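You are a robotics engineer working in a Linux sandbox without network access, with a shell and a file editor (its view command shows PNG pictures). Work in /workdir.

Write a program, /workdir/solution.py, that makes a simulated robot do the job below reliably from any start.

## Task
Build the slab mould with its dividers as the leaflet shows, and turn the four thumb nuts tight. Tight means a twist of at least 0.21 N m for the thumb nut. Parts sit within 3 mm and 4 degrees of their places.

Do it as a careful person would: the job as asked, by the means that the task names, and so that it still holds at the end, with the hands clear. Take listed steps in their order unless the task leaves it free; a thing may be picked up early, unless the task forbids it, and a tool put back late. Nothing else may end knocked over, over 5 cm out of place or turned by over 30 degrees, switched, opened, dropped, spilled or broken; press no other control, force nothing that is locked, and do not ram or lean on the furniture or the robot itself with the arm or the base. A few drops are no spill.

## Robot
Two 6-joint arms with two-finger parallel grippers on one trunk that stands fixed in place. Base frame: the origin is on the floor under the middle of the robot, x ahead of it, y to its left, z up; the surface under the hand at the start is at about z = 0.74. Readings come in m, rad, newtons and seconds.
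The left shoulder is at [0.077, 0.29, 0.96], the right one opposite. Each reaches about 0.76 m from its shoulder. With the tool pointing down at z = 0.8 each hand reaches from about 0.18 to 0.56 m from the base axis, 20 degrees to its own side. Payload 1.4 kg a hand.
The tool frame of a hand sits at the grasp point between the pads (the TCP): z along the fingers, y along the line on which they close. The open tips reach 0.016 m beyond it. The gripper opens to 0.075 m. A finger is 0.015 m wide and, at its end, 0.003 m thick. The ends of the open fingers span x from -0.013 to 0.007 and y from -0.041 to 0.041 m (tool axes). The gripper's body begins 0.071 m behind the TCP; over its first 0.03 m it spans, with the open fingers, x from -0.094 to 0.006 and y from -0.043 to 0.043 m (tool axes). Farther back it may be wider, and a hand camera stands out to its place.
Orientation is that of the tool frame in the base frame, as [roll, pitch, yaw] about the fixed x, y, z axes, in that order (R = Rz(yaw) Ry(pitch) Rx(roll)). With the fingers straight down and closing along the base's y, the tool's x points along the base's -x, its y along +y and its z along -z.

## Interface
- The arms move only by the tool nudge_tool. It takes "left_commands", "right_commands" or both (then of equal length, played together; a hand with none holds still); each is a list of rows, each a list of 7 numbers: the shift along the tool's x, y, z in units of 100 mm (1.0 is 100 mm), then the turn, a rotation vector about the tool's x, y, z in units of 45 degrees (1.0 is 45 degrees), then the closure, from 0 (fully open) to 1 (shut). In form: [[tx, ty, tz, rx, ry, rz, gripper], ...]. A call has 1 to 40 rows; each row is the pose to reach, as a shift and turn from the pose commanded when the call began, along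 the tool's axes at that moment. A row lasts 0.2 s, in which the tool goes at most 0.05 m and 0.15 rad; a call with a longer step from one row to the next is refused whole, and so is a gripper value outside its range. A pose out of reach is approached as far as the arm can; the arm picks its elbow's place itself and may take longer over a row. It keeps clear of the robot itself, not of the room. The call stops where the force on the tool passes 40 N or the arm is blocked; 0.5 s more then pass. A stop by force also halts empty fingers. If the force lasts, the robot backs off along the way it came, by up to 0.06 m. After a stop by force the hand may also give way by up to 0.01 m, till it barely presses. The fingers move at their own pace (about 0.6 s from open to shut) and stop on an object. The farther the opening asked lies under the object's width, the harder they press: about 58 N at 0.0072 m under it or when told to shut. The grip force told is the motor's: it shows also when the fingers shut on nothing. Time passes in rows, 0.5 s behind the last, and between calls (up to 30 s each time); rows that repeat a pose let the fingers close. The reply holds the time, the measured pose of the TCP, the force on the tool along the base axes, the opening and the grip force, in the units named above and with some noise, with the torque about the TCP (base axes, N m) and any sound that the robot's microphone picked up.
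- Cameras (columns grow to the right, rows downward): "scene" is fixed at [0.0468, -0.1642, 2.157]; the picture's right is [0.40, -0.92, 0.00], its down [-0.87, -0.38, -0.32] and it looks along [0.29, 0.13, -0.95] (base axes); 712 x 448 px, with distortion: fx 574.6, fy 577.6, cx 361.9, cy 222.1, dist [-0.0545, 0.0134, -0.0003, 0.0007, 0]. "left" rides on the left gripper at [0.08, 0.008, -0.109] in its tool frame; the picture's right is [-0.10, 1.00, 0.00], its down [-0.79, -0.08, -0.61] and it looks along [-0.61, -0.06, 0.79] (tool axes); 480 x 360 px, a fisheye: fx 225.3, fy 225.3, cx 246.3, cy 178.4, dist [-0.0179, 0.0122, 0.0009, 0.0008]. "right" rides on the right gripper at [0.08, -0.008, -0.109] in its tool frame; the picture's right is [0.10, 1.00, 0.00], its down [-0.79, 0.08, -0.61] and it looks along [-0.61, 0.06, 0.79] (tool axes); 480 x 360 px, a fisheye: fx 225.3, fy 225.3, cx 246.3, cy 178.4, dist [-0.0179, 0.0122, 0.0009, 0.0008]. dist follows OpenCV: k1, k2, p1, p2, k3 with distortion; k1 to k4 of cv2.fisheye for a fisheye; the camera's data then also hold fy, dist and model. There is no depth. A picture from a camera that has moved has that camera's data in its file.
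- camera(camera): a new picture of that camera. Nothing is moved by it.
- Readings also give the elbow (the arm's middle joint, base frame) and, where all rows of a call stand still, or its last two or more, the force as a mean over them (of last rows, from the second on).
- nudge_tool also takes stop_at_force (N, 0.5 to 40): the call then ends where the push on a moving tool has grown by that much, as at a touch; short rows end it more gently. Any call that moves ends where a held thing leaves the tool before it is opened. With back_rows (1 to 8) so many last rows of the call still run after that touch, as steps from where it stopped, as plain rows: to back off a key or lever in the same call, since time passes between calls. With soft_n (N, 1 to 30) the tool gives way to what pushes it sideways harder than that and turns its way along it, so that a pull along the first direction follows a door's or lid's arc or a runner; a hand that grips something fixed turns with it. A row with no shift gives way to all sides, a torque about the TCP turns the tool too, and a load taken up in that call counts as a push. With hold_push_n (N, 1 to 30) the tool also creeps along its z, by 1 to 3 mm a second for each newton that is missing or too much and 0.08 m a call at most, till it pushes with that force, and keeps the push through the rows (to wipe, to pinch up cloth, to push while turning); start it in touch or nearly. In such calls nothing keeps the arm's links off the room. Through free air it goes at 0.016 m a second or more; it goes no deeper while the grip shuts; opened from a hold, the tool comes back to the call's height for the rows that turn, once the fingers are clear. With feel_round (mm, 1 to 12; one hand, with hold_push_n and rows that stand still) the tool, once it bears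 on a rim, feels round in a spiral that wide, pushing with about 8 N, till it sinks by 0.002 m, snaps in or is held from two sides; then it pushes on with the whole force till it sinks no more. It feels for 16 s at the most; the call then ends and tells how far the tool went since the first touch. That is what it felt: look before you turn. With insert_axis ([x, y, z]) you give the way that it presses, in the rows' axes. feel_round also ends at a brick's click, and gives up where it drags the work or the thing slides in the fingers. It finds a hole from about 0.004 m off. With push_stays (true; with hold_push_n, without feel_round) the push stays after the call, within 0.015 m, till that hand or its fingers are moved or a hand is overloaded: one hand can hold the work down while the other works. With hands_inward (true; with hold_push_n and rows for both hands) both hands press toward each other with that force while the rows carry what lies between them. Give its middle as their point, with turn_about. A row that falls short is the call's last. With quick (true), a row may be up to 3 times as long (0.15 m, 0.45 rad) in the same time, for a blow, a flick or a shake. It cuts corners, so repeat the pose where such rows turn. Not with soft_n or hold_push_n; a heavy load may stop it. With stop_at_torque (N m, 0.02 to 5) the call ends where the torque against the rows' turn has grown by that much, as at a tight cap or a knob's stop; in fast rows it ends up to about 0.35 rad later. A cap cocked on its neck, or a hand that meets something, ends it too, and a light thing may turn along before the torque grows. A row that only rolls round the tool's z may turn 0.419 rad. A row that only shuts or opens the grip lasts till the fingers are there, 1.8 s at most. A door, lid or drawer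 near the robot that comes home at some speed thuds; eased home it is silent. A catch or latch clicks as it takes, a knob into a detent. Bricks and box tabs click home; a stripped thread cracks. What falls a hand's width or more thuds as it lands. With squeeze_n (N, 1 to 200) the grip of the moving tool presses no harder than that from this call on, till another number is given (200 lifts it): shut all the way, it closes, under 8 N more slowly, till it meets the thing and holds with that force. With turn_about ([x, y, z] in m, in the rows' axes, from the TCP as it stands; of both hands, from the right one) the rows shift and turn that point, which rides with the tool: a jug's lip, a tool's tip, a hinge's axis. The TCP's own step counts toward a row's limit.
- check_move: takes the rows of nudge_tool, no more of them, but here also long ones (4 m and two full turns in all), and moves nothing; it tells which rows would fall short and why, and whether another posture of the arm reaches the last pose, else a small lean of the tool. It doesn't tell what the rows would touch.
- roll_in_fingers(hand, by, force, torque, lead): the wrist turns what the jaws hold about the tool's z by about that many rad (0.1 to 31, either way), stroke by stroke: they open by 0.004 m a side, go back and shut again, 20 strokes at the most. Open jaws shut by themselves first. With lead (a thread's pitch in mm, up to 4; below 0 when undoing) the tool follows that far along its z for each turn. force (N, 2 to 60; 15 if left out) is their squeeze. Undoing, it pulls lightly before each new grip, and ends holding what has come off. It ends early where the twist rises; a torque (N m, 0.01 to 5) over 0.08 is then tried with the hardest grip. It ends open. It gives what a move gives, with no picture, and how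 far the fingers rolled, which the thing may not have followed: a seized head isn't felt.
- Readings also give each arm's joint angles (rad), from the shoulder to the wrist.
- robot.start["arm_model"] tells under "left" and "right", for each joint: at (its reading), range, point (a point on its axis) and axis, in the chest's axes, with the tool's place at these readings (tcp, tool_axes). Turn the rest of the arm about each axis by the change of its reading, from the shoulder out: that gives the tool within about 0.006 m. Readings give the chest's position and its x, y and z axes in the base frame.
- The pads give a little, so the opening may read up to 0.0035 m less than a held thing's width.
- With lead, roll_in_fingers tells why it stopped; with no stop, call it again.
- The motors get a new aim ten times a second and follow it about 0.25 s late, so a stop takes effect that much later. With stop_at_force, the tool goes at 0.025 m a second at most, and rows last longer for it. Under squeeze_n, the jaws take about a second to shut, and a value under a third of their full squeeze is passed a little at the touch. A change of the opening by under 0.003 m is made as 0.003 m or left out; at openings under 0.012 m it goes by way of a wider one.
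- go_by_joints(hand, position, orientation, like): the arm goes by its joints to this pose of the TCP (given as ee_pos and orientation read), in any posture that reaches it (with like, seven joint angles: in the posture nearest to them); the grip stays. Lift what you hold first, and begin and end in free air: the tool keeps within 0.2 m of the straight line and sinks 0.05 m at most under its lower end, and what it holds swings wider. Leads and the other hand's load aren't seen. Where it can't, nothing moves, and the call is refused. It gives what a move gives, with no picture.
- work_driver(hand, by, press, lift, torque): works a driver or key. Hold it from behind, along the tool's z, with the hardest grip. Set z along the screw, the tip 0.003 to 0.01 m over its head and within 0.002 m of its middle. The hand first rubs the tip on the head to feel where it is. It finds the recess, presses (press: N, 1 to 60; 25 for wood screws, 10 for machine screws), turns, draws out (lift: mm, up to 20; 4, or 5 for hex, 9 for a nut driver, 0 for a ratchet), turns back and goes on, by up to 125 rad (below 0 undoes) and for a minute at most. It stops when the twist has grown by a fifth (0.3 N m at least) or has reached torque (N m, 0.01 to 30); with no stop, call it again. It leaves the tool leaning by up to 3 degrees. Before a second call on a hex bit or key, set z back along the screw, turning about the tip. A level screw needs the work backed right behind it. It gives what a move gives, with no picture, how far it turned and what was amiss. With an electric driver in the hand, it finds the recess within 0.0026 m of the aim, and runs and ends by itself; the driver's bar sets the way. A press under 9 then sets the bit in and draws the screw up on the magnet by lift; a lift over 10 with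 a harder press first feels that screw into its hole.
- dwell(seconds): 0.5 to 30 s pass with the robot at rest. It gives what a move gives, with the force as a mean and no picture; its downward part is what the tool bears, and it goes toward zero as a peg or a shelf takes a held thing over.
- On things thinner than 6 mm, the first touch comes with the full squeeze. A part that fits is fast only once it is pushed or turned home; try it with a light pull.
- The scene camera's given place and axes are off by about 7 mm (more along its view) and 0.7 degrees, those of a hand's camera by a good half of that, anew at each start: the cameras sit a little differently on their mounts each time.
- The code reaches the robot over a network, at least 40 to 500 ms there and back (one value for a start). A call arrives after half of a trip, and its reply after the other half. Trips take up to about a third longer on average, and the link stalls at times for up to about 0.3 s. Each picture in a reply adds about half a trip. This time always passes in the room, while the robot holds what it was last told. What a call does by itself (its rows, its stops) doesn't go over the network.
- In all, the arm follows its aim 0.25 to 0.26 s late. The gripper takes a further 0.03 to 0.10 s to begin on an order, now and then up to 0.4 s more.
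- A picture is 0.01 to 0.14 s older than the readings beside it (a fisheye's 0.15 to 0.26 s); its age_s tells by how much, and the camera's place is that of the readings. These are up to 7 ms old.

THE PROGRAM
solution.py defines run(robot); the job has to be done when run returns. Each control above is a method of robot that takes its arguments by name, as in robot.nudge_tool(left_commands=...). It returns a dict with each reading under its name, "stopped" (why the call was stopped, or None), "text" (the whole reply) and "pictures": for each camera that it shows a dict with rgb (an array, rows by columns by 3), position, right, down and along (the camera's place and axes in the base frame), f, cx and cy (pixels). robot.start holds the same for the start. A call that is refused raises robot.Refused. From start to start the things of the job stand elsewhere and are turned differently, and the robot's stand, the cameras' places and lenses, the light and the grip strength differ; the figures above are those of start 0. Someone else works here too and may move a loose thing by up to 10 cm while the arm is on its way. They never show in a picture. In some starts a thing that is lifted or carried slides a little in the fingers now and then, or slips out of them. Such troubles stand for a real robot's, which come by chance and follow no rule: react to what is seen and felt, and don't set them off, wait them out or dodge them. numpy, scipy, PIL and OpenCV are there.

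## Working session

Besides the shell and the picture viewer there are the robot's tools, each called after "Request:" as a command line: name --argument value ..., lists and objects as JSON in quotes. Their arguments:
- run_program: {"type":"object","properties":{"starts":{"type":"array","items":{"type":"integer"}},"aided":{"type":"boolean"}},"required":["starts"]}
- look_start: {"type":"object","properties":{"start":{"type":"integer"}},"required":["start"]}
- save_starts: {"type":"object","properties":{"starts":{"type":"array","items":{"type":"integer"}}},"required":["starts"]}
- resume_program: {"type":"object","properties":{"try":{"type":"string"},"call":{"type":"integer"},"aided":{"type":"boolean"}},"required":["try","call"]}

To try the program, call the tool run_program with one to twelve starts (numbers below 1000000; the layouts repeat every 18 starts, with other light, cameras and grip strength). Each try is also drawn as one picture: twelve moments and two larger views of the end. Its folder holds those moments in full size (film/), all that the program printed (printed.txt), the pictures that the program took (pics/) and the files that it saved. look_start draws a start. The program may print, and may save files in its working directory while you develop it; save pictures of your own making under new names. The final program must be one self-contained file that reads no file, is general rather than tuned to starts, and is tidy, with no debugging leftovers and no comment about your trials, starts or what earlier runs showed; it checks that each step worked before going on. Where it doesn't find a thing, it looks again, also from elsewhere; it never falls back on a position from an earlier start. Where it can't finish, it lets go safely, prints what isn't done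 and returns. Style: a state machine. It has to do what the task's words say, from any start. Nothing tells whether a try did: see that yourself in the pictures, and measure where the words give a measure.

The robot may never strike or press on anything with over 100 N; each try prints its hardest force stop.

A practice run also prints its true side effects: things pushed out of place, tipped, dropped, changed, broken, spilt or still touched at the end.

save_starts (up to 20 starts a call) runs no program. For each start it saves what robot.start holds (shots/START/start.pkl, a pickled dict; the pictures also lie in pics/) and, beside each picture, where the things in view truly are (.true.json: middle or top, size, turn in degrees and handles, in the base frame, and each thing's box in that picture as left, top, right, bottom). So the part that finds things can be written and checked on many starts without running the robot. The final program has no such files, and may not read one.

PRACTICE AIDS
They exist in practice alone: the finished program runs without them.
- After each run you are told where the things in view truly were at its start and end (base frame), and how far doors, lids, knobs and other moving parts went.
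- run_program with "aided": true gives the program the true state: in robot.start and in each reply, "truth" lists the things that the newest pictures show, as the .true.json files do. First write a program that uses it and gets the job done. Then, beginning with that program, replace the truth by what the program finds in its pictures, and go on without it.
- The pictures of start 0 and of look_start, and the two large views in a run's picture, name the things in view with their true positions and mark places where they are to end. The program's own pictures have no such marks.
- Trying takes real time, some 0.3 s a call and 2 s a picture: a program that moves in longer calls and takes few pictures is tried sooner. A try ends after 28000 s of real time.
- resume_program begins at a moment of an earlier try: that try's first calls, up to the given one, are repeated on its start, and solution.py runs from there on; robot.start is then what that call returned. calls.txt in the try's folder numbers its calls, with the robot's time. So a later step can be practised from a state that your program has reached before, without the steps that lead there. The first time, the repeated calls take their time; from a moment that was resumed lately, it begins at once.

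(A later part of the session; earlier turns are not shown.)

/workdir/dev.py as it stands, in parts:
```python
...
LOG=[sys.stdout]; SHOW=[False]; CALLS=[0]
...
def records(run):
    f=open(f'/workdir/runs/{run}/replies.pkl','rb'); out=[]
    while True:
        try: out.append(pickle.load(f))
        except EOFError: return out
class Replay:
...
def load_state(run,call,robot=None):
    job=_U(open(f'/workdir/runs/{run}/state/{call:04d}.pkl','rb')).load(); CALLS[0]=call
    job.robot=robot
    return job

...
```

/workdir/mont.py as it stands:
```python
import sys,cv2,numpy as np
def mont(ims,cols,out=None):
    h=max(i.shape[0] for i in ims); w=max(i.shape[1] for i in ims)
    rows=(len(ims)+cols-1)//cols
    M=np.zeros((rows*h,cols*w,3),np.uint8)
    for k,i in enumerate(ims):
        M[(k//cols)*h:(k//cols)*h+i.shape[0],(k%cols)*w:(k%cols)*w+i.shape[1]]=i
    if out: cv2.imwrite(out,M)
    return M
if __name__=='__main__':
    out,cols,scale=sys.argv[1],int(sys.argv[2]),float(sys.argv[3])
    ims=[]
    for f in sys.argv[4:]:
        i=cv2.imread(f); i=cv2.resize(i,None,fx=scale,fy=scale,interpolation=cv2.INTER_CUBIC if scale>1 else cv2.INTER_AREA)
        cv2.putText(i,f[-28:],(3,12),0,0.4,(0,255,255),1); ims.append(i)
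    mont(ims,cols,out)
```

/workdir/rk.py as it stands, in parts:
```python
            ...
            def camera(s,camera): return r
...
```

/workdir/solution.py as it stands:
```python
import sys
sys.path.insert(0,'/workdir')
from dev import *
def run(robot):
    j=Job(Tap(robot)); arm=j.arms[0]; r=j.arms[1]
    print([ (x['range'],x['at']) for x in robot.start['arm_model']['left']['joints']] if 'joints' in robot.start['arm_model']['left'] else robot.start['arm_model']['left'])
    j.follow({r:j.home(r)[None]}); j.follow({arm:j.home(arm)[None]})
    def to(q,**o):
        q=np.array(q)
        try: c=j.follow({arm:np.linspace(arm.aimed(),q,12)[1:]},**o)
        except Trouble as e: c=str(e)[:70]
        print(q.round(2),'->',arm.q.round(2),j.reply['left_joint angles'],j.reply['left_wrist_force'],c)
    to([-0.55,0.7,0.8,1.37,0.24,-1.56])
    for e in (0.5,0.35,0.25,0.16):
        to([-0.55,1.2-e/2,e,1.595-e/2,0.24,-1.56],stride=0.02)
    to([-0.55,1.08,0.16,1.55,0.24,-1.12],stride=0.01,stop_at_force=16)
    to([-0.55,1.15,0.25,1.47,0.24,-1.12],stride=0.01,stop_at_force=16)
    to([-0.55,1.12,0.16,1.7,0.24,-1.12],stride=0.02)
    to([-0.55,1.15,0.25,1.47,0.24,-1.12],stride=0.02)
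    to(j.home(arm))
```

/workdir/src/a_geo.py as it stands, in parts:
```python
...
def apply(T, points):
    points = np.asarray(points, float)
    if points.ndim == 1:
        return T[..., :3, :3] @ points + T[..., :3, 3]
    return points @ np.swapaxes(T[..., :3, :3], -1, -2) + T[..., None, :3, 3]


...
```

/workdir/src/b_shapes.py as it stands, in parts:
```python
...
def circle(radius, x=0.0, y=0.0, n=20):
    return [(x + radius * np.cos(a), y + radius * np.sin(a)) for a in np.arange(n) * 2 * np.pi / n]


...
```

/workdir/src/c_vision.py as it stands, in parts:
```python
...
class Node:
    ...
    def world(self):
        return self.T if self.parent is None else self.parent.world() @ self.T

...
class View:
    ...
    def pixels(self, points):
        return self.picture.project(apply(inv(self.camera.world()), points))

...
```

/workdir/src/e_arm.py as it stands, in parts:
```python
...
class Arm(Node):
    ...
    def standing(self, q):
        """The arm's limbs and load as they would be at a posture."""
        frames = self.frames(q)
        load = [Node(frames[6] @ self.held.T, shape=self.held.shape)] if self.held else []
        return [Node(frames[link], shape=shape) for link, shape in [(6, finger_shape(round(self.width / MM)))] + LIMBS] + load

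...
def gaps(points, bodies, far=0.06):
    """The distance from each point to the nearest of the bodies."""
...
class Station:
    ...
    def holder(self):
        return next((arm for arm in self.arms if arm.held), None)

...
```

```bash
cd /workdir; cat src/i_job.py; cat dev.py stub.py ed.py lg.sh
```

```text
# ---------------------------------------------------------------- the job as a state machine

MOST_TROUBLES = 12
MOST_PICKS = 10


class Job(Handler):
    """Each state is a method that does one step, checks it and names the next state."""

    def __init__(self, robot):
        super().__init__(robot)
        self.state, self.troubles, self.picks = "survey", 0, 0
        self.grasp = self.spot = self.seat = self.goal = self.part = None
        self.to_arrange, self.twists = [], {}

    def work(self):
        while self.state:
            checkpoint(self)  #dbg
            try:
                self.state = getattr(self, self.state)()
            except (Trouble, self.robot.Refused, ValueError, np.linalg.LinAlgError) as trouble:
                note("TROUBLE", self.state, trouble, "" if isinstance(trouble, Trouble) else __import__("traceback").format_exc())  #dbg
                print(f"{self.state}: {trouble}")
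                self.troubles += 1
                self.restlessness = 0.5 * (self.troubles - 1)
                if self.state in ("give_up", "withdraw"):
                    self.state = "report"
                else:
                    self.state = "recover" if self.troubles <= MOST_TROUBLES else "give_up"

    def advanced(self):
        self.troubles = self.picks = self.restlessness = 0

    def due(self):
        """The kind of part that the leaflet asks for next."""
        return None if self.to_arrange else next((shape for shape in SEATS if self.empty_seats(shape)), None)

    def strays(self):
        """Parts that have fallen over or lie on top of something."""
        return [thing for thing in self.things if thing.shape in SEATS and thing.parent is None and not self.stands(thing)]

    def slack_nuts(self):
        return [nut for nut in self.things if nut.shape is NUT and nut.parent is self.base and nut not in self.twists]

    # ------------------------------------------------------------ the states

    def survey(self):
        self.take_stock(self.survey_views())
        self.to_arrange = [thing for thing in self.things if thing is self.base or thing.shape in RACK_LOADS]
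        self.advanced()
        return "choose"

    def choose(self):
        if self.missing:
            return "find"
        if self.holder():
            return "carry"
        if self.strays():
            return "plan"
        if self.to_arrange:
            return "arrange"
        if self.slack_nuts():
            return "screw"
        return "plan" if self.due() else "withdraw"

    def find(self):
        """Looks for a thing that is not where it was."""
        thing = self.missing[0]
        gone = thing if thing.parent in self.arms + [None] else self.what_has_gone(thing)
        if thing.parent in self.arms:
            self.search_in_hand(thing.parent)
        elif gone:
            self.search(gone)
            self.adopt(gone)
        self.missing = [node for node in self.missing if (gone or thing) not in node.chain()]
        return "choose"

    def what_has_gone(self, part):
        """Looks again at a part on the base or in a rack; returns it or its carrier if that has gone, else None."""
        arm = min((arm for arm in self.arms if not arm.held), key=lambda arm: norm(arm.root[:3, 3] - part.world()[:3, 3]))
        self.face(arm, np.vstack([apply(node.world(), node.shape.filling(1)) for node in part.chain()]), nearest=0.2)
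        self.doubt(part, 1)
        views = [self.photograph(arm)]
        seen = self.observe(views)
        if not set(seen) & set(self.family(part.parent)):
            return part.parent
        if part in seen or part.shape is STUD or self.presence(part, views) > 0.6:
            return None
        part.attach(None)
        self.twists.pop(part, None)
        return part

    def adopt(self, part):
        """Notes a part that has been found in one of its seats as seated."""
        for seat in self.empty_seats(part.shape) if part.shape in SEATS else ():
            for pose in self.base.world() @ seat @ turns(part.shape):
                if np.all(np.abs(self.misfit(part, pose)) < [0.004, 0.004, 0.008 if part.shape is NUT else SEATED]):
                    part.attach(self.base)
                    self.belief.loosen(part, IN_SEAT, keep=0)

    def arrange(self):
        """Draws the base and then the racks within reach, putting nuts aside that lie in the way."""
        thing = self.to_arrange[0]
        if self.goal is None:
            self.goal = self.base_goal() if thing is self.base else self.rack_goal(thing)
        if self.goal is not None:
            note("goal", thing.shape.name, thing.T[:2, 3].round(3), round(yaw_of(thing.T) / DEG), self.goal[:2, 3].round(3), round(yaw_of(self.goal) / DEG))  #dbg
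            nuts, way = self.nuts_in_way(thing, self.goal)
            if nuts:
                self.grasp = self.grasp_for_parking(nuts[0], way)
                if self.grasp is None:
                    raise Trouble("there is no place to put a thumb nut aside")
                self.spot = self.grasp.place
                return "pick"
            grasps = self.choose_handles(thing, self.goal)
            if grasps:
                self.drag(thing, grasps, self.goal)
                self.advanced()
        self.goal = None
        self.to_arrange.pop(0)
        return "choose"

    def plan(self):
        """Chooses the next part: a fallen one first, and no other while one lies on the base."""
        strays = self.strays()
        groups = [[part] for part in strays]
        if all(gaps(apply(part.T, part.shape.core), [self.base]).min() > 0.01 for part in strays):
            parts = [part for part in self.loose(self.due()) if part not in strays]
            groups += [[part] for part in parts] if self.due() in (END_WALL, BAR) else [parts]
        for parts in filter(None, groups):
            state = self.plan_for(parts)
            if state:
                return state
        part = groups[0][0]
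        self.missing.append(part)
        self.to_arrange += part.chain()[1:]
        raise Trouble(f"no hand can take the {part.shape.name}")

    def plan_for(self, parts):
        """Chooses how to get one of the parts: straight to its seat, or else by a detour; None if there is no way."""
        part, shape = parts[0], parts[0].shape
        direct = min(self.pair_off(parts), key=cost_of) if shape is self.due() else None
        detour = self.goal = None
        if cost_of(direct) > (7 if shape in (END_WALL, BAR) else 12):
            if shape is BAR and self.stands(part):
                self.goal = self.choose_hook(part)
            if not self.goal and shape in STEADY and tilt_of(part.world()) < 20 * DEG:
                detour = self.grasp_for_regrasp(part) if shape is self.due() else self.grasp_for_parking(part, [self.base])
        self.grasp = detour or direct or self.grasp_for_hand_over(part)
        self.part, self.spot = part, detour.place if detour else None
        if not self.goal and not self.grasp:
            self.goal = self.choose_hook(part)
        return "fetch" if self.goal else self.grasp and "pick"

    def fetch(self):
        self.hook(self.part, *self.goal)
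        self.goal = None
        return self.count_pick("choose")

    def count_pick(self, following):
        self.picks += 1
        return following if self.picks <= MOST_PICKS else "give_up"

    def pick(self):
        g = self.grasp  #dbg
        note("grasp", g.thing.shape.name, g.thing.world()[:3, 3].round(3), g.arm.hand, "cost", round(g.cost, 1), "along", round(g.hold[0, 3] / MM), "tilt", round(180 - tilt_of(g.hold) / DEG), "lean", round(norm(twist(inv(g.hold) @ g.reach)[3:]) / DEG), "to", g.place[:3, 3].round(3), self.spot is None)  #dbg
        self.pick_up(self.grasp)
        return self.count_pick("carry")

    def carry(self):
        """Decides where the held part goes: to the spot planned for it, to a seat, or to the other hand."""
        arm = self.holder()
        part, shape = arm.held, arm.held.shape
        if self.spot is not None and self.choose_place(arm, self.spot[None], 0.03) is not None:
            return "put_down"
        is_due = shape is self.due()
        places = self.seat_poses(shape) if is_due else self.spots(part, 0.03)
        place = self.choose_place(arm, places, HOVER[shape], self.grasp and self.grasp.place)
        if place is not None and is_due:
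            self.seat, self.spot = inv(self.base.world()) @ place, None
            return "fit"
        if place is None and shape in STEADY:
            place = self.choose_place(arm, self.spots(part, 0.03), 0.03)
        self.spot = place
        if place is not None:
            return "put_down"
        self.grasp = self.choose_hand_over(arm, places[:40])
        return "pass_on" if self.grasp else "shed"

    def put_down(self):
        self.set_down(self.holder(), self.spot)
        self.spot = None
        return "choose"

    def pass_on(self):
        g = self.grasp  #dbg
        note("hand-over", g.arm.hand, "cost", round(g.cost, 1), (twist(g.place) / sigma(1, 1)).round(), "along", round(g.hold[0, 3] / MM), "tilt", round(180 - tilt_of(g.hold) / DEG))  #dbg
        self.hand_over(self.grasp)
        return self.count_pick("carry")

    def fit(self):
        arm = self.holder()
        self.part = arm.held
        if not any(self.insert(arm, self.seat, end) for end in (1, -1, 1)):
            if self.part.shape in STEADY:
                self.spot = self.choose_place(arm, self.spots(self.part, 0.03), 0.03)
            raise Trouble(f"the {self.part.shape.name} does not go in")
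        return "check"

    def check(self):
        """Looks whether the part sits in its seat."""
        part, is_nut = self.part, self.part.shape is NUT
        part.T = raised(self.seat, (THREAD_START - NUT_SEAT) * MM * is_nut)
        self.belief.loosen(part, IN_SEAT, keep=0)
        seen = self.look(*self.arms)
        note("checked", part.shape.name, part in seen, (twist(inv(self.seat) @ part.T) / sigma(1, 1)).round(1))  #dbg
        if not is_nut and (part not in seen or self.misfit(part, self.base.world() @ self.seat)[:, 2].max() > SEATED):
            part.attach(None)
            self.missing.insert(0, part)
            raise Trouble(f"the {part.shape.name} is not seen in its seat")
        self.advanced()
        return "choose"

    def screw(self):
        nut = self.slack_nuts()[0]
        self.twists[nut] = self.screw_down(nut)
        nut.T = upright(nut.T, NUT_SEAT * MM)
        self.belief.loosen(nut, IN_SEAT)
        self.advanced()
        return "choose"

    def recover(self):
        """Gets the hands into free air."""
        for arm in self.arms:
            if arm.has_lost():
                part, arm.held, self.spot = arm.held, None, None
                part.parent, part.T = None, upright(part.world(), TABLE)
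                self.missing.insert(0, part)
        self.relax(self.arms)
        for arm in sorted(self.arms, key=lambda arm: -arm.T[2, 3]):
            with contextlib.suppress(Trouble):
                self.back_off(arm)
        self.goal = None
        return "choose" if self.patch else "survey"

    def shed(self):
        self.lay_down(self.holder())
        return "choose"

    def give_up(self):
        self.recover()
        if self.holder():
            self.shed()
        return "withdraw"

    def withdraw(self):
        for arm in self.arms:
            self.travel(arm, self.home(arm))
        return "report"

    def report(self):
        if not self.patch:
            print("Not done: the kit was not found, and nothing is built.")
            return None
        undone = [f"{len(self.empty_seats(shape))} x {shape.name} not fitted" for shape in SEATS if self.empty_seats(shape)]
        if len(self.twists) < len(STUDS):
            undone.append(f"{len(STUDS) - len(self.twists)} x thumb nut not tight")
        print("Not done: " + ", ".join(undone) if undone else "The mould is built and its four thumb nuts are tight.")
        return None


def run(robot):
    Job(robot).work()
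import glob,pickle,json,sys,os,time
import numpy as np, cv2
np.set_printoptions(linewidth=200,suppress=True)
LOG=[sys.stdout]; SHOW=[False]; CALLS=[0]
def note(*a): print(f'[{CALLS[0]}]',*a,file=LOG[0],flush=True)
def show(views,fit):
    if not SHOW[0]: return
    for n,T in zip(fit.free,fit.after): n.T=T
    os.makedirs('fits',exist_ok=True); k=len(glob.glob(f'fits/{CALLS[0]:04d}*'))
    cv2.imwrite(f'fits/{CALLS[0]:04d}_{k}.jpg',mont([draw(v,fit,scale=1.5) for v in views],len(views)),[1,88])
    for n,T in zip(fit.free,fit.before): n.T=T
for _f in sorted(glob.glob('/workdir/src/*.py')):
    exec(compile(open(_f).read(),_f,'exec'),globals())
from mont import mont
def draw(view,fit=None,bodies=None,scale=2,gamma=0.7):
    im=(np.clip(view.picture.rgb/1.3,0,1)**gamma*255)[...,::-1].astype('u1').copy()
    im[view.hidden>0.5]=(im[view.hidden>0.5]*np.array([1.25,0.95,0.85])).clip(0,255).astype('u1')
    im=cv2.resize(im,None,fx=scale,fy=scale,interpolation=cv2.INTER_CUBIC)
    def dot(p,c): cv2.circle(im,tuple(np.round(((p+0.5)*scale-0.5)*8).astype(int).tolist()),5,c,-1,cv2.LINE_AA,3)
    if fit is not None:
        for m in fit.marks:
            if m.view is not view or not len(m.points): continue
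            for p,ok,b in zip(view.pixels(apply(m.body.world(),m.points)),m.agree(),m.border):
                dot(p,((0,255,0) if b else (255,255,0)) if ok else ((0,0,255) if b else (255,0,255)))
    elif bodies:
        for b in bodies:
            for p in visible_edges(view,b,bodies)[1]: dot(p,(0,0,255))
    return im
class Tap:
    """counts and records calls"""
    def __init__(s,robot,record=True): s.r=robot; s.start=robot.start; s.Refused=robot.Refused; s.record=record; s.t0=time.time(); s.f=open('replies.pkl','wb'); pickle.dump(('start',{},dict(robot.start)),s.f)
    def __getattr__(s,name):
        def call(**kw):
            r=getattr(s.r,name)(**kw); CALLS[0]+=1; pickle.dump((name,kw,dict(r)),s.f); s.f.flush()
            if name!='camera' and (r.get('stopped') or 'out of reach' in r['text'] or 'sound' in r['text'] or 'heard' in r['text']): note(name,r['text'][:260].replace('\n',' | '),'...',r['text'][-200:].replace('\n',' | '))
            return r
        return call
def records(run):
    f=open(f'/workdir/runs/{run}/replies.pkl','rb'); out=[]
    while True:
        try: out.append(pickle.load(f))
        except EOFError: return out
class Replay:
    class Refused(Exception): pass
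    def __init__(s,run,first=0): s.rec=records(run); s.start=s.rec[0][2]; s.i=first; CALLS[0]=first
    def __getattr__(s,name):
        def call(**kw):
            s.i+=1; CALLS[0]+=1
            if s.i>=len(s.rec) or s.rec[s.i][0]!=name: raise EOFError(f'replay diverged at {s.i}: {name}')
            return s.rec[s.i][2]
        return call

def save_state(job,tag=''):
    r,job.robot=job.robot,None; rep=job.reply; job.reply={k:v for k,v in dict(rep).items() if k!='pictures'}
    os.makedirs('state',exist_ok=True)
    with open(f'state/{CALLS[0]:04d}.pkl','wb') as f: _P(f).dump(job)
    job.robot=r; job.reply=rep; note('==',tag,'t',rep.get('t'))
_SH={k:v for k,v in list(globals().items()) if isinstance(v,Shape)}
class _P(pickle.Pickler):
    def persistent_id(s,o):
        if isinstance(o,Shape):
            for k,v in _SH.items():
                if v is o: return k
class _U(pickle.Unpickler):
    def persistent_load(s,k): return _SH[k]
def load_state(run,call,robot=None):
    job=_U(open(f'/workdir/runs/{run}/state/{call:04d}.pkl','rb')).load(); CALLS[0]=call
    job.robot=robot
    return job

SAVE=[False]; STOP=[None]
def checkpoint(job):
    if SAVE[0]: save_state(job,job.state)
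    if STOP[0] and STOP[0](job): raise KeyboardInterrupt
def go(robot,resume=None,stop=None,prep=None,cls=None):
    """dev entry: resume=(run,call)"""
    LOG[0]=open('log.txt','w'); SHOW[0]=True; SAVE[0]=True; STOP[0]=stop
    if resume: job=load_state(*resume); job.robot=Tap(robot)
    else: job=(cls or Job)(Tap(robot))
    if prep: prep(job)
    try: job.work()
    except KeyboardInterrupt: pass
    return job
def blocker(job,arm,q,openings,ignore=(),laden=False,shy=False):
    """(room, limb, body) of the tightest pair"""
    q=np.atleast_2d(q); frames=arm.frames(q); out=[]
    near=np.vstack([finger_points(s,min(openings),max(openings),4) for s in (-1,1)])
    groups=[('fingers',apply(frames[:,6],near),np.interp(-near[:,2],(0,0.07),(0.0004,0.004)))]+[(sh.name,apply(frames[:,l],c),0.006) for (l,sh),c in zip(LIMBS,LIMB_POINTS)]
    if laden and arm.held: groups.append(('load',apply(frames[:,6],apply(arm.held.T,arm.held.shape.filling(0.012))),0))
    o=job.other(arm)
    for name,p,m in groups:
        for b in job.things+job.obstacles+(o.standing(o.q) if shy else []):
            if b is not arm.held and b not in ignore: out.append((round(float((gaps(p,[b])-m).min())*1e3,1),name,b.shape.name))
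    return min(out)

class Dropper(Job):
    """dev: lets parts fall now and then, to practise the recovery"""
    chance=0.25; plan_drop=None; last=None; drops=0
    def pick_up(s,g):
        s.plan_drop=None
        if not hasattr(s,'dice'): s.dice=np.random.default_rng(int(abs(s.base.T[0,3])*1e7)+s.__dict__.get('salt',0))
        if g.thing is not s.last and s.dice.random()<s.chance: s.plan_drop=(s.dice.choice(['rise','carry','carry']),s.dice.uniform(0.3,1))
        s.last=g.thing
        return super().pick_up(g)
    def send(s,aims,**o):
        arm=s.holder()
        if s.plan_drop and arm in aims and len(aims[arm])>3 and not o and (s.plan_drop[0]=='rise' or s.state!='pick'):
            k=max(2,int(len(aims[arm])*s.plan_drop[1])); s.plan_drop=None
            super().send({arm:aims[arm][:k]}); part=arm.held; arm.held=None
            note('DROPPING',part.shape.name,part.world()[:3,3].round(3)); s.drops+=1
            s.grip([arm],arm.span+0.012); s.send({arm:np.array([arm.aim]*3)}); s.grip([arm],0); arm.held=part
            return super().send({arm:np.array([arm.aim]*1)})
        return super().send(aims,**o)
import sys
sys.path.insert(0,'/workdir')
from dev import *
def run(robot):
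    go(robot)
def sub(f,a,b):
    f='/workdir/src/'+f; s=open(f).read(); assert s.count(a)==1,(f,a[:60],s.count(a))
    open(f,'w').write(s.replace(a,b))
def block(f,start,end,new):
    """replace from the line containing start up to (not incl.) the line containing end"""
    f='/workdir/src/'+f; s=open(f).read(); assert s.count(start)==1,(f,start,s.count(start))
    i=s.rfind('\n',0,s.index(start))+1
    j=len(s) if end is None else s.rfind('\n',0,s.index(end,i+len(start)))+1
    open(f,'w').write(s[:i]+new+s[j:])
# usage: lg.sh RUN [tail]   compact log
grep -v "candidate\|  locate\|  base \|fingers\|viewpoint\|  miss \|] fit \|== choose\|== arrange\|  in hand" /workdir/runs/$1/log.txt | cut -c1-${3:-230} | tail -n ${2:-40}
```

```bash
cd /workdir; cp stub.py solution.py; ls runs | tail -20; cat tt.py ft.py; awk -F'[][]' '$2>=365 && $2<=500' runs/023_start116/log.txt | grep -v "candidate\|  locate\|viewpoint" | cut -c1-220
```

```text
017_start14
017_start16
017_start2
017_start5
018_start16
018_start17
018_start22
018_start26
019_start22
020_start22
021_start22
022_start109
022_start111
022_start112
022_start116
023_start109
023_start111
023_start112
023_start116
024_start116
# usage: tt.py RUN name from to : truth of things by name, and arm readings
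import sys
from dev import *
run,name,a,b=sys.argv[1],sys.argv[2],int(sys.argv[3]),int(sys.argv[4])
R=records(run)
for i in range(a,min(b+1,len(R))):
    n,kw,r=R[i]
    s=f'{i} {n[:5]} '
    if n=='camera':
        c=kw['camera']; s+=c+' '
        if c!='scene': s+=str(np.round(r['pictures'][c]['position'],4))
    else:
        for h in SIDES:
            if h+'_commands' in kw: s+=f"{h} n={len(kw[h+'_commands'])} t={r['t']} {r[h+'_ee_pos']} F{r[h+'_wrist_force']} w{r[h+'_gripper_width']} q{np.round(backward(frame((0.06,0.3*SIDES[h],0.96)),read_pose(r,h)),2)} "
    s+=' '.join(f"{t['centre']}/{t['yaw']}/{t['tilt']}" for t in r.get('truth',[]) if name in t['name']) if n=='camera' else ''
    print(s)
# usage: ft.py RUN call... : montage of the fits overlays
import sys,glob,cv2,numpy as np
from mont import mont
run=sys.argv[1]; ims=[]
for c in sys.argv[2:]:
    f=sorted(glob.glob(f'/workdir/runs/{run}/fits/{int(c):04d}_*.jpg'))[0]; ims.append(cv2.imread(f))
w=max(i.shape[1] for i in ims)
if w<800: im=mont(ims,2)
else: im=np.vstack([np.pad(i,((0,0),(0,w-i.shape[1]),(0,0))) for i in ims])
cv2.imwrite('/workdir/v/a.png',im)
[368] fit 3.2 base:0.73/248 side :0.96/163 clamp:0.36/47
[368]   poor [('clamp bar', 0.87)]
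[368] fit 3.2 base:0.73/248 side :0.96/162
[368]     miss [-1.7 -1.8 28.4] [ 2.5  2.  29.4] [  2.   3. -11.   7.   2.  -3.]
[369]     miss [0.5 0.5 0.3] [0.9 0.6 0.6] [ 2. -5.  3. -5.  1. -5.]
[372] fit 2.6 base:0.72/247 side :0.95/176 end w:0.80/218
[372]     miss [-1.7 -1.  -2. ] [2.4 2.5 7.9] [ -1. -10.  -1.  -1.   2.  -6.]
[373]     miss [1.6 0.6 1.6] [2.3 1.1 3.4] [  5.   2. -13.  14.  -9.   5.]
[374]     miss [-0.2  0.  -0.3] [0.3 0.2 1. ] [ 3. -3. -6.  7. -5.  3.]
[375]     miss [-0.7 -5.4  0.8] [0.9 5.5 1.1] [  1.   1. -10.   7.  -2.  -1.]
[376]     miss [-0.6 -3.1  0.4] [0.8 3.5 1.6] [  2.   2. -11.  -2.   6.   3.]
[377]     miss [-0.8 -2.7  0.2] [1.2 3.1 1.6] [  3.  -1.  -7. -16.  13.   6.]
[378] pushed [ 0.1  1.8 -0.2  0.3  0.8 -0.1] [4.  8.9 1.7] [0.4, -1.8, -0.2]
[381] fit 2.6 base:0.80/332 side :0.94/163 end w:0.72/207 end w:0.67/8
[381] slotted [-1.2  0.4 -1.  -0.   0.7  0.1] [5.2 9.7 3.1] [1.7, -0.5, -1.3]
[383] lowered -0.2 [-2.5  0.6 -0.2  0.1  0.6  0.1] [0.8 4.1 0. ] [-0.1, -1.3, 2.3]
[386] == check t 690.1
[388] fit 2.2 base:0.77/355 side :0.79/192 end w:0.74/217
[388] checked side wall True [-0.1  1.4 -0.   0.5 -0.2  0.1]
[388] == choose t 690.1
[388] == plan t 690.1
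[388] == pick t 690.1
[388] grasp side wall [ 0.508 -0.388  0.746] right cost 2.7 along -11 tilt 20 lean 0 to [ 0.524 -0.065  0.756] True
[390] fit 2.4 rack:0.46/101 long :0.64/183
[392] fit 2.4 rack:0.47/99 side :0.73/147 long :0.67/179 clamp:0.57/176
[393]     miss [ 0.6 -0.   0.4] [0.7 0.2 0.5] [  1.   5. -16.  15.  -1.   4.]
[394] gripped [7.3]
[396] fit 1.9 rack:0.40/124 side :0.88/74 long :0.79/145 long :0.77/175
[396]   poor [('rack', 0.79)]
[396] fit 2.0 side :0.88/74 long :0.79/145 long :0.79/175
[396] == carry t 701.4
[396] == fit t 701.4
[400] fit 3.6 base:0.47/229 side :0.95/184 rack:0.68/115
[400]     miss [-2.8 -4.1 28. ] [ 2.9  4.2 28.1] [  2.   3. -12.   0.  11.   7.]
[401]     miss [ 0.9  1.  -0.4] [1.5 1.1 0.5] [  1.   6. -19.  11.  11.  -0.]
[404] fit 2.8 base:0.46/226 side :0.98/168
[404]     miss [ 0.6  0.4 -0.6] [1.4 2.3 7.9] [  2.   4. -21.  16.  10.  -6.]
[405]     miss [-1.   0.7  0.8] [1.9 1.1 2.3] [  5.   7. -29.  22.  -5.   5.]
[406]     miss [0.  0.9 0.5] [0.5 1.1 1. ] [ 2. -3. -7.  4. -2.  6.]
[408]     miss [-0.  -4.3  3.4] [0.2 4.4 3.8] [-1.  3. -8. -3.  5.  6.]
[409]     miss [-0.2 -2.  -1.3] [0.3 2.  1.4] [  3.   8. -23.   7.   4.   9.]
[410]     miss [-0.1 -0.7 -0.8] [0.1 0.7 0.9] [  4.   7. -24.   8.   4.  10.]
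[411] pushed [ 2.5  0.1 -0.5  0.2  0.2  0. ] [2.7 4.2 4.1] [-2.1, -1.4, -1.3]
[414] fit 2.5 base:0.39/226 side :0.97/141
[414]   poor [('base', 0.86)]
[414] fit 2.7 side :0.96/141
[414] slotted [ 0.9  0.2 -0.7  0.3  0.7 -0.2] [2.1 4.3 4.6] [0.9, -0.6, -0.4]
[416] nudge_tool t: 733.7 | left_ee_pos: [0.427, -0.0239, 0.8845] | left_orientation: [2.056, -0.035, 1.131] | left_wrist_force: [-0.5, 0.3, 0.6] | left_ft_torque: [-0.01, -0.03, 0.0] | left_gripper_width: 0.0 | left_gri
[416] lowered 5.8 [-1.4  0.5  5.8  0.3  0.6 -0.4] [0. 0. 0.] [0.5, 1.1, 0.0]
[418] fit 2.8 base:0.48/163 side :0.97/123 thumb:0.71/14
[420] lowered 4.0 [-0.9  0.4  4.   0.1  0.5 -0.3] [ 0.4  0.6 -6. ] [-3.6, -0.5, 12.1]
[422] fit 8.7 base:0.48/162 side :0.96/124 end w:0.75/196 thumb:0.71/17
[424] nudge_tool t: 739.4 | left_ee_pos: [0.4269, -0.0239, 0.8845] | left_orientation: [2.056, -0.035, 1.131] | left_wrist_force: [0.1, 0.5, -0.7] | left_ft_torque: [0.03, 0.01, 0.0] | left_gripper_width: 0.0 | left_grip
[424] lowered 7.9 [-0.5 -0.4  7.9 -0.2  0.3 -0.3] [0. 0. 0.] [1.2, 0.5, 0.3]
[426] fit 5.9 base:0.48/162 side :0.98/122 thumb:0.67/15
[431] fit 1.8 base:0.38/227 side :0.95/193 rack:0.78/117
[431]   poor [('base', 0.86)]
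[431] fit 1.7 side :0.95/193 rack:0.78/117
[431]     miss [-1.7 -2.1 28.4] [ 1.7  2.1 28.6] [ 1.  0. -6.  2.  4.  1.]
[432]     miss [ 0.1 -0.4  0. ] [0.4 0.5 0.2] [ 1. -2. -2. -3.  5.  4.]
[434] fit 2.7 base:0.40/227 side :0.98/170
[434]   poor [('base', 0.87)]
[434] fit 2.7 side :0.97/169
[434]     miss [ 0.6 -1.8  1.5] [0.9 3.6 8.5] [ 1. -2. -2. -3.  5.  4.]
[435]     miss [-0.5 -0.3 -3.5] [1.  0.5 3.9] [  1.  -2. -12.   7.   9.  -1.]
[436]     miss [0.5 0.5 0.1] [0.6 0.6 0.3] [ 1. -5. -9.  7.  6.  1.]
[438]     miss [0.3 5.3 3.1] [0.4 5.5 3.5] [ 1. -5.  1. -1.  0.  3.]
[439]     miss [-0.3  4.6  1.1] [0.5 4.9 2.2] [-5. -6.  2.  4. -9. -3.]
[440]     miss [ 0.2 -0.5  0.9] [0.3 0.8 1.8] [ -1.  -9.   6.  -0. -19.   1.]
[441] pushed [-2.7  0.4 -1.1 -0.1 -0.1  0.2] [ 0.9 -3.2  2. ] [1.5, 1.4, -0.5]
[444] fit 3.3 base:0.44/227 side :0.95/149
[444] slotted [-1.1  0.7  2.4  0.  -0.1  0.1] [ 0.6 -1.9  0. ] [-2.5, 0.2, -0.2]
[446] nudge_tool t: 761.7 | left_ee_pos: [0.4269, -0.0239, 0.8845] | left_orientation: [2.056, -0.035, 1.131] | left_wrist_force: [-0.9, -0.2, 1.0] | left_ft_torque: [0.01, -0.01, 0.03] | left_gripper_width: 0.0 | left_g
[446] lowered 7.3 [-0.5  0.4  7.3  0.1 -0.2  0.1] [0. 0. 0.] [-0.6, 0.4, 0.0]
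[448] fit 1.4 base:0.33/164 side :0.98/122 thumb:0.75/20
[448]   poor [('base', 0.81)]
[448] fit 1.5 side :0.98/122 thumb:0.75/20
[450] lowered 5.1 [-0.6  1.5  5.1  0.5  0.   0.1] [ 1.1  0.6 -7.1] [-3.5, -1.6, 12.2]
[452] fit 9.0 base:0.29/164 side :0.99/121 thumb:0.70/20
[452]   poor [('base', 0.84)]
[452] fit 8.5 side :0.99/121 thumb:0.70/20
[454] nudge_tool t: 768.1 | left_ee_pos: [0.4269, -0.0239, 0.8845] | left_orientation: [2.056, -0.035, 1.131] | left_wrist_force: [-0.4, 0.5, 0.1] | left_ft_torque: [0.0, 0.01, -0.02] | left_gripper_width: 0.0 | left_gri
[454] lowered 8.9 [-0.3  0.2  8.9  0.1  0.1  0. ] [0. 0. 0.] [-2.2, -1.0, 0.0]
[456] fit 5.0 base:0.35/164 side :0.99/121 thumb:0.68/19
[456]   poor [('base', 0.82)]
[456] fit 5.2 side :0.99/121 thumb:0.68/19
[461] fit 2.6 base:0.38/228 side :0.96/192 rack:0.76/117
[461]   poor [('base', 0.87)]
[461] fit 2.6 side :0.96/192 rack:0.76/117
[461]     miss [-1.5 -1.5 29.7] [ 1.7  1.5 29.7] [ -1.   9. -20.  11.  -1.   1.]
[462]     miss [ 0.9 -0.1  0.7] [1.  0.1 0.8] [ -0.   7. -13.   6.   1.   1.]
[465] fit 1.9 base:0.51/226 side :0.96/168
[465]     miss [ 0.  -0.1  0.3] [0.2 1.9 7.4] [ -1.   5. -12.   6.   2.   0.]
[466]     miss [ 0.9 -0.  -0.2] [1.3 0.  0.2] [ -0.   5. -13.  11.   2.   4.]
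[467]     miss [ 0.2  0.1 -0.5] [0.2 0.1 0.6] [-1.  2. -9.  9.  4.  3.]
[468]     miss [-0.7 -5.2  1.6] [0.7 5.2 1.8] [ -1.   6. -10.   3.   4.   3.]
[469]     miss [-0.2 -1.5 -1.7] [0.4 1.7 2.3] [ 0.  1. -3. -5.  9.  3.]
[470]     miss [-0.1 -1.3 -1.4] [0.3 1.5 2. ] [  1.  -6.   6. -14.  14.   5.]
[471] pushed [ 1.9  0.8 -2.3  0.1  0.2 -0. ] [2.  4.1 5.2] [2.5, -0.9, -0.5]
[474] fit 2.3 base:0.49/227 side :0.97/144
[474] slotted [ 0.9  0.6  1.1 -0.1  0.8 -0.2] [1.8 4.8 3.9] [-1.4, -0.2, 0.8]
[476] nudge_tool t: 790.3 | left_ee_pos: [0.4269, -0.0239, 0.8844] | left_orientation: [2.056, -0.035, 1.131] | left_wrist_force: [0.0, 0.0, -0.1] | left_ft_torque: [-0.02, 0.02, 0.01] | left_gripper_width: 0.0 | left_gr
[476] lowered 6.2 [-1.5  0.8  6.2  0.3  0.8 -0.4] [0. 0. 0.] [0.4, 0.5, -0.2]
[478] fit 3.4 base:0.29/164 side :0.98/122
[478]   poor [('base', 0.8)]
[478] fit 3.5 side :0.98/122
[480] lowered 5.0 [-0.2  0.9  5.   0.1  0.5 -0.4] [ 0.9 -0.1 -7.1] [-1.1, 1.8, 15.4]
[482] fit 6.7 base:0.31/163 side :0.98/122 thumb:0.73/15
[482]   poor [('base', 0.82)]
[482] fit 6.7 side :0.97/122 thumb:0.73/15
[484] nudge_tool t: 796.3 | left_ee_pos: [0.4269, -0.0239, 0.8844] | left_orientation: [2.056, -0.035, 1.131] | left_wrist_force: [0.2, 0.3, -0.7] | left_ft_torque: [-0.01, -0.04, -0.01] | left_gripper_width: 0.0 | left_
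[484] lowered 8.3 [ 0.3  0.5  8.4 -0.2  0.6 -0.3] [0. 0. 0.] [0.8, -0.4, -0.4]
[486] fit 6.5 base:0.31/163 side :0.98/121
[486]   poor [('base', 0.81)]
[486] fit 6.8 side :0.98/122
[488] TROUBLE fit the side wall does not go in 
[488] == recover t 800.1
[492] == choose t 810.4
[492] == carry t 810.4
[492] == put_down t 810.4
[494] fit 4.4 side :0.55/74 end w:0.42/6
[494]     miss [-3.6 -0.2 18. ] [ 4.   0.6 19.6] [ -1. -12.  16. -10.   7.   2.]
[495]     miss [-0.  -0.5  1.8] [0.1 0.6 2.1] [ -1.  -8.  16. -15.  10.   4.]
[500] fit 4.9 base:0.75/61
[500] == choose t 820.1
[500] == plan t 820.1
[500] == pick t 820.1
[500] grasp side wall [ 0.6   -0.137  0.74 ] right cost 7.2 along -74 tilt 30 lean 0 to [ 0.525 -0.065  0.756] True
```

```bash
cd /workdir; python3 ft.py 023_start116 418 422 426; python3 - <<'E'
from dev import *
R=records('023_start116')
for i in (388,400,414,418,422,426,452,486,500):
    n,kw,r=R[i]
    print(i,n,kw.get('camera'))
    for t in r.get('truth',[]):
        if any(k in t['name'] for k in ('base','wall','thumb')): print('    ',t['name'],t['centre'],t['yaw'],t['tilt'])
for i in range(415,426):
    n,kw,r=R[i]
    if n!='camera': print(i,r['right_ee_pos'],r['right_wrist_force'],r['stopped'])
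E
```

```text
388 camera right
     slab mould base [0.451, -0.084, 0.784] -88.0 0
     grooved end wall [0.447, 0.026, 0.778] 2.0 0
     side wall [0.376, -0.085, 0.778] 92.0 0
     grooved end wall [0.454, -0.193, 0.778] -178.0 0
     side wall [0.497, -0.402, 0.768] -82.0 0
     thumb nut [0.426, -0.258, 0.748] -129.0 0
     thumb nut [0.368, -0.27, 0.748] -133.0 0
     thumb nut [0.382, -0.33, 0.748] -67.0 0
400 camera left
     slab mould base [0.451, -0.084, 0.784] -88.0 0
     grooved end wall [0.447, 0.026, 0.778] 2.0 0
     side wall [0.376, -0.085, 0.778] 92.0 0
     grooved end wall [0.454, -0.193, 0.778] -178.0 0
     side wall [0.522, -0.086, 0.861] 92.0 0
     thumb nut [0.426, -0.258, 0.748] -129.0 0
     thumb nut [0.368, -0.27, 0.748] -133.0 0
     thumb nut [0.382, -0.33, 0.748] -67.0 0
414 camera left
     slab mould base [0.451, -0.084, 0.784] -88.0 0
     grooved end wall [0.448, 0.026, 0.778] 2.0 0
     side wall [0.376, -0.085, 0.778] 92.0 0
     grooved end wall [0.454, -0.193, 0.778] -178.0 0
     side wall [0.525, -0.081, 0.813] 92.0 1
     thumb nut [0.426, -0.258, 0.748] -129.0 0
     thumb nut [0.368, -0.27, 0.748] -133.0 0
     thumb nut [0.382, -0.33, 0.748] -67.0 0
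418 camera left
     slab mould base [0.451, -0.084, 0.784] -88.0 0
     grooved end wall [0.448, 0.026, 0.778] 2.0 0
     side wall [0.376, -0.085, 0.778] 92.0 0
     grooved end wall [0.453, -0.194, 0.778] -178.0 0
     side wall [0.524, -0.082, 0.785] 91.0 0
     thumb nut [0.426, -0.258, 0.748] -129.0 0
     thumb nut [0.368, -0.27, 0.748] -133.0 0
     thumb nut [0.382, -0.33, 0.748] -67.0 0
422 camera left
     slab mould base [0.451, -0.084, 0.784] -88.0 0
     grooved end wall [0.448, 0.026, 0.778] 2.0 0
     side wall [0.377, -0.085, 0.778] 91.0 0
     grooved end wall [0.453, -0.194, 0.778] -178.0 0
     side wall [0.525, -0.082, 0.785] 91.0 1
     thumb nut [0.426, -0.258, 0.748] -129.0 0
     thumb nut [0.368, -0.27, 0.748] -133.0 0
     thumb nut [0.382, -0.33, 0.748] -67.0 0
426 camera left
     slab mould base [0.451, -0.084, 0.784] -88.0 0
     grooved end wall [0.448, 0.026, 0.778] 2.0 0
     side wall [0.377, -0.085, 0.778] 91.0 0
     grooved end wall [0.453, -0.194, 0.778] -178.0 0
     side wall [0.525, -0.082, 0.785] 91.0 1
     thumb nut [0.426, -0.258, 0.748] -129.0 0
     thumb nut [0.368, -0.27, 0.748] -133.0 0
     thumb nut [0.382, -0.33, 0.748] -67.0 0
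452 camera left
     slab mould base [0.451, -0.084, 0.784] -88.0 0
     grooved end wall [0.448, 0.026, 0.778] 2.0 0
     side wall [0.377, -0.085, 0.778] 92.0 0
     grooved end wall [0.454, -0.194, 0.778] -178.0 0
     side wall [0.525, -0.083, 0.785] 92.0 0
     thumb nut [0.426, -0.258, 0.748] -129.0 0
     thumb nut [0.368, -0.27, 0.748] -133.0 0
     thumb nut [0.382, -0.33, 0.748] -67.0 0
486 camera left
     slab mould base [0.451, -0.084, 0.784] -88.0 0
     grooved end wall [0.448, 0.026, 0.778] 2.0 0
     side wall [0.377, -0.085, 0.778] 92.0 0
     grooved end wall [0.454, -0.194, 0.778] -178.0 0
     side wall [0.525, -0.082, 0.785] 91.0 1
     thumb nut [0.426, -0.258, 0.748] -129.0 0
     thumb nut [0.368, -0.27, 0.748] -133.0 0
     thumb nut [0.382, -0.33, 0.748] -67.0 0
500 camera right
     slab mould base [0.451, -0.084, 0.784] -88.0 0
     grooved end wall [0.448, 0.026, 0.778] 2.0 0
     side wall [0.377, -0.085, 0.778] 92.0 0
     grooved end wall [0.453, -0.194, 0.778] -178.0 0
     side wall [0.597, -0.156, 0.762] 79.0 0
     thumb nut [0.426, -0.258, 0.748] -129.0 0
     thumb nut [0.368, -0.27, 0.748] -133.0 0
     thumb nut [0.382, -0.33, 0.748] -67.0 0
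415 [0.5276, -0.0911, 0.8229] [1.1, 0.2, 0.0] None
416 [0.5275, -0.0912, 0.7961] [0.5, 1.1, 0.0] stopped in row 8 (right hand): the force on the tool changed by as much as was asked; the commanded pose now lies on the row's line, as far along as the tool got
419 [0.5275, -0.0912, 0.796] [0.6, 0.7, 1.5] None
420 [0.5272, -0.0915, 0.7941] [-3.6, -0.5, 12.1] None
423 [0.5274, -0.0914, 0.7956] [-0.1, 1.4, 4.2] None
424 [0.5274, -0.0918, 0.7961] [1.2, 0.5, 0.3] stopped in row 3 (right hand): the force on the tool changed by as much as was asked; the commanded pose now lies on the row's line, as far along as the tool got
```

View /workdir/v/a.png

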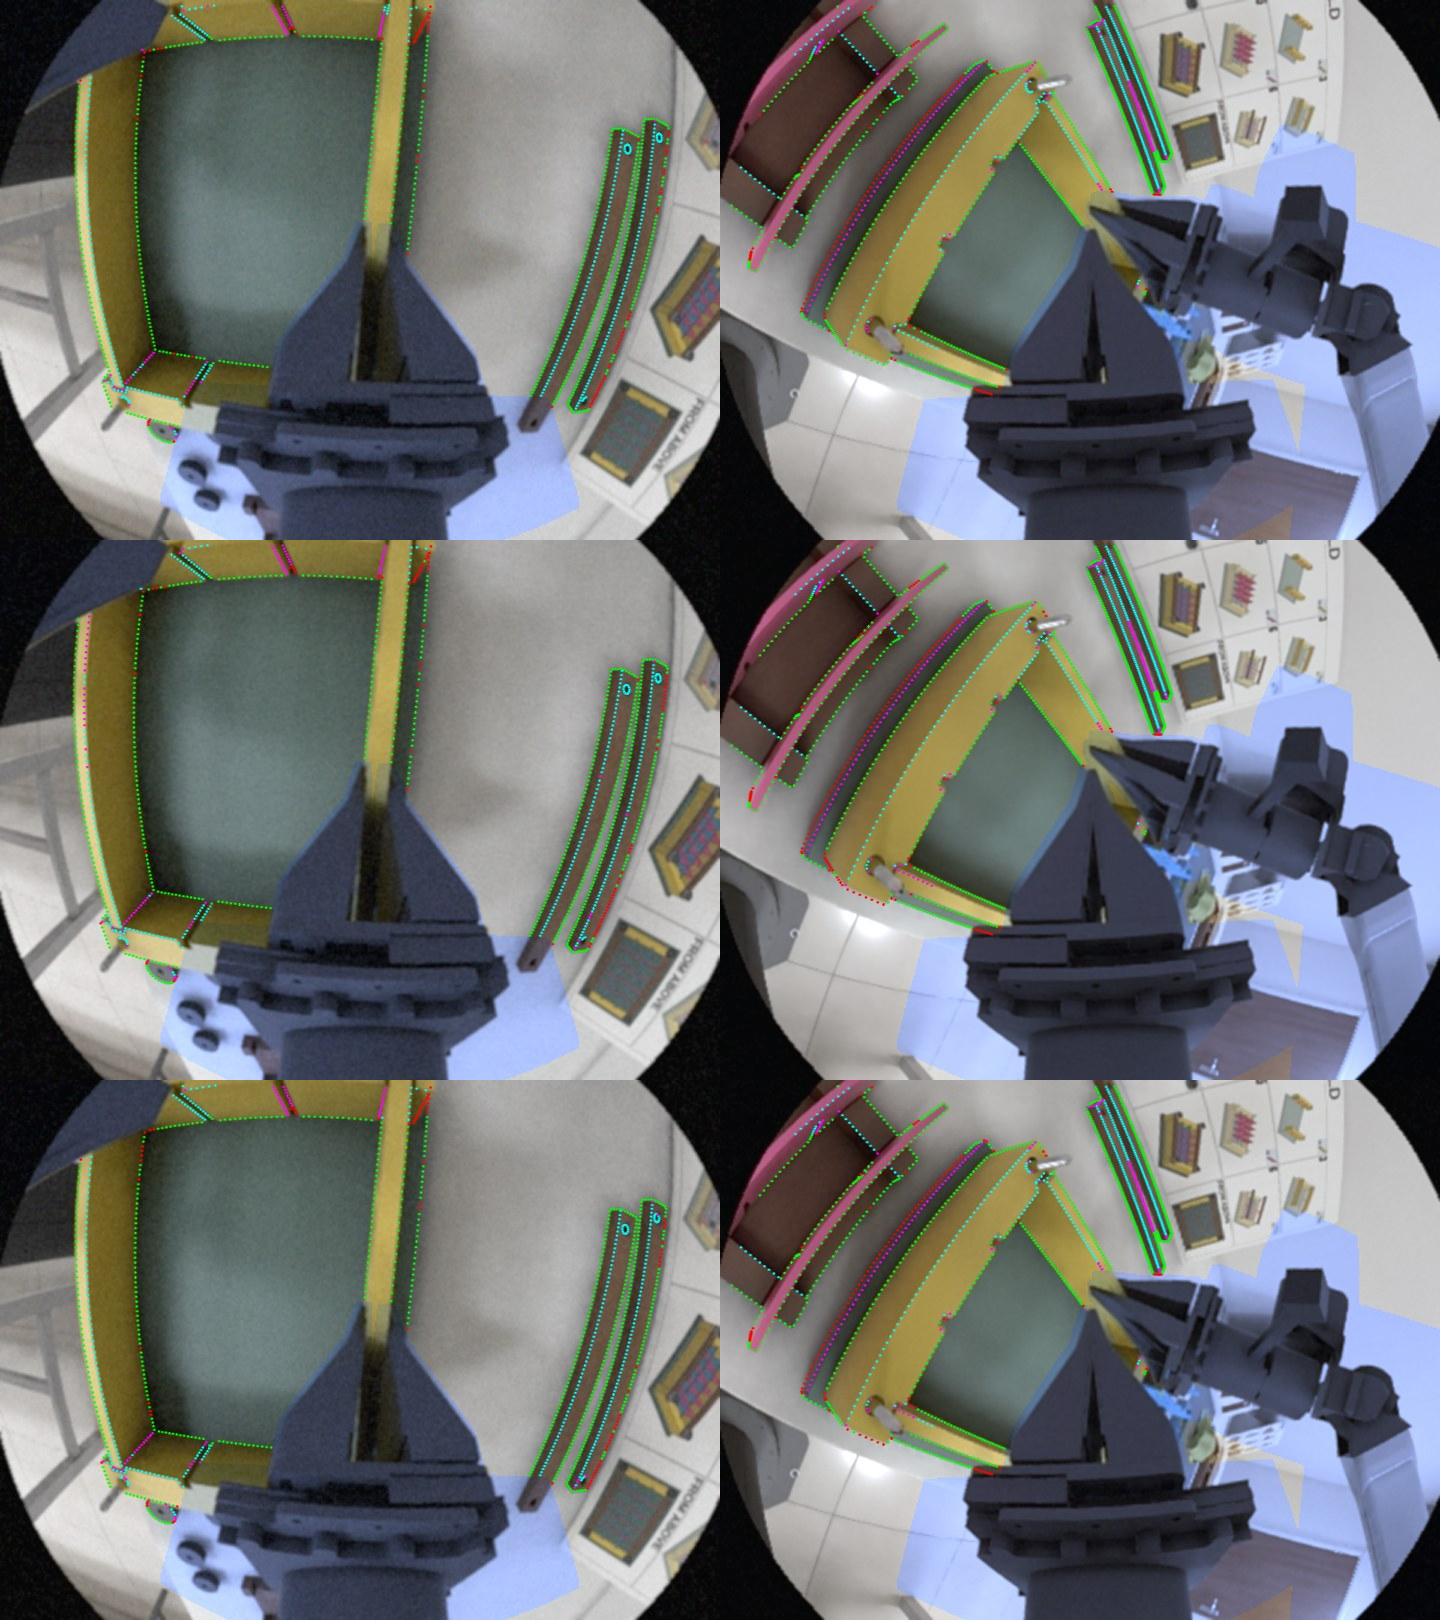

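```bash
cd /workdir; export OMP_NUM_THREADS=1 OPENBLAS_NUM_THREADS=1; python3 - <<'E'
from dev import *
import dev
run='023_start116'
rb=Replay(run,396); job=load_state(run,396,rb)
LOG[0]=open('/dev/null','w')
orig=job.lower
def lower(arm,pose,**k):
    r=orig(arm,pose,**k)
    tips=apply(job.base.world(),np.array([(x,y,STUD_TOP) for x,y in STUDS])*MM)
    g=gaps(tips,job.arms[1].standing(arm.q)[:2])
    print(CALLS[0],round(r/MM,1),'stud tips to hand',(g/MM).round(1), 'in tool',(apply(inv(arm.T),tips[g.argmin()])/MM).round(1))
    return r
job.lower=lower
try: job.fit()
except Exception as e: print(e)
E
```

```text
408 3.4 stud tips to hand [45.4 60.  60.  60. ] in tool [-103.9    0.5  -15.5]
412 -0.6 stud tips to hand [26.8 60.  60.  60. ] in tool [-98.1  -0.  -34.5]
416 7.8 stud tips to hand [ 6.6 60.  60.  60. ] in tool [-86.3   1.5 -60.3]
420 6.0 stud tips to hand [ 6.2 60.  60.  60. ] in tool [-85.9   1.6 -62.7]
424 9.9 stud tips to hand [ 7.2 60.  60.  60. ] in tool [-86.8   1.2 -59.6]
438 3.1 stud tips to hand [29.6 60.  60.  60. ] in tool [-98.4  -0.2 -31.1]
442 2.2 stud tips to hand [26.6 60.  60.  60. ] in tool [-94.7   0.1 -32.1]
446 9.3 stud tips to hand [ 6.5 60.  60.  60. ] in tool [-85.9   0.8 -61.2]
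450 7.1 stud tips to hand [ 5.4 60.  60.  60. ] in tool [-85.1   1.5 -62.6]
454 10.9 stud tips to hand [ 7.1 60.  60.  60. ] in tool [-86.5   0.7 -60.2]
468 1.6 stud tips to hand [42.9 60.  60.  60. ] in tool [-102.7    1.2  -17.6]
472 1.4 stud tips to hand [27.8 60.  60.  60. ] in tool [-98.2   0.5 -33.2]
476 8.2 stud tips to hand [ 6.5 60.  60.  60. ] in tool [-86.2   1.7 -60.8]
480 7.0 stud tips to hand [ 6.4 60.  60.  60. ] in tool [-86.3   2.3 -62.2]
484 10.3 stud tips to hand [ 7.7 60.  60.  60. ] in tool [-87.5   2.  -59.6]
the side wall does not go in
```

```bash
cd /workdir; export OMP_NUM_THREADS=1 OPENBLAS_NUM_THREADS=1; cat > t47.py <<'E'
from dev import *
import dev
ims=[]
for run,c0 in (('023_start116',396),('023_start111',None)):
    calls=[c0] if c0 else [int(l.split(']')[0][1:]) for l in open(f'runs/{run}/log.txt') if '== fit' in l][2:9:2]
    for c in calls:
        rb=Replay(run,c); job=load_state(run,c,rb)
        LOG[0]=open('/dev/null','w')
        arm=job.holder(); got=[]
        orig=job.observe
        def observe(views,**k):
            r=orig(views,**k)
            if len(views)==2:
                v=views[1]; s=4
                im=(np.clip(v.picture.rgb/1.0,0,1)**0.5*255)[...,::-1].astype('u1').copy()
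                im=cv2.resize(im,None,fx=s,fy=s,interpolation=cv2.INTER_CUBIC)
                def dots(P,col):
                    for p in v.pixels(P): cv2.circle(im,tuple(np.round((p+0.5)*s-0.5).astype(int).tolist()),2,col,-1)
                side=np.sign(apply(inv(arm.T),v.camera.world()[:3,3])[1])
                dots(apply(arm.T,np.array([(far,side*(arm.width/2/MM+t),z) for z,far,t in FINGER])*MM),(0,0,255))
                dots(apply(arm.T,np.array([(far,side*(arm.width/2/MM),z) for z,far,t in FINGER])*MM),(0,255,255))
                dots(apply(arm.T,np.array([(x,side*y,-71) for x in np.linspace(-94,8,10) for y in (0,46)])*MM),(0,255,0))
                dots(apply(arm.T,np.array([(-86,0,-61)])*MM),(255,0,255))
                c_=(v.pixels(apply(arm.T,np.array([[-0.04,0,-0.05]])))[0]*s).astype(int)
                im=np.pad(im,((300,300),(300,300),(0,0)))
                got.append(im[c_[1]:c_[1]+600,c_[0]:c_[0]+600])
            return r
        job.observe=observe
        try: job.fit()
        except Exception as e: print(e)
        ims.append(got[min(2,len(got)-1)])
cv2.imwrite('v/a.png',mont(ims,3))
E
python3 t47.py
```

```text
the side wall does not go in
```

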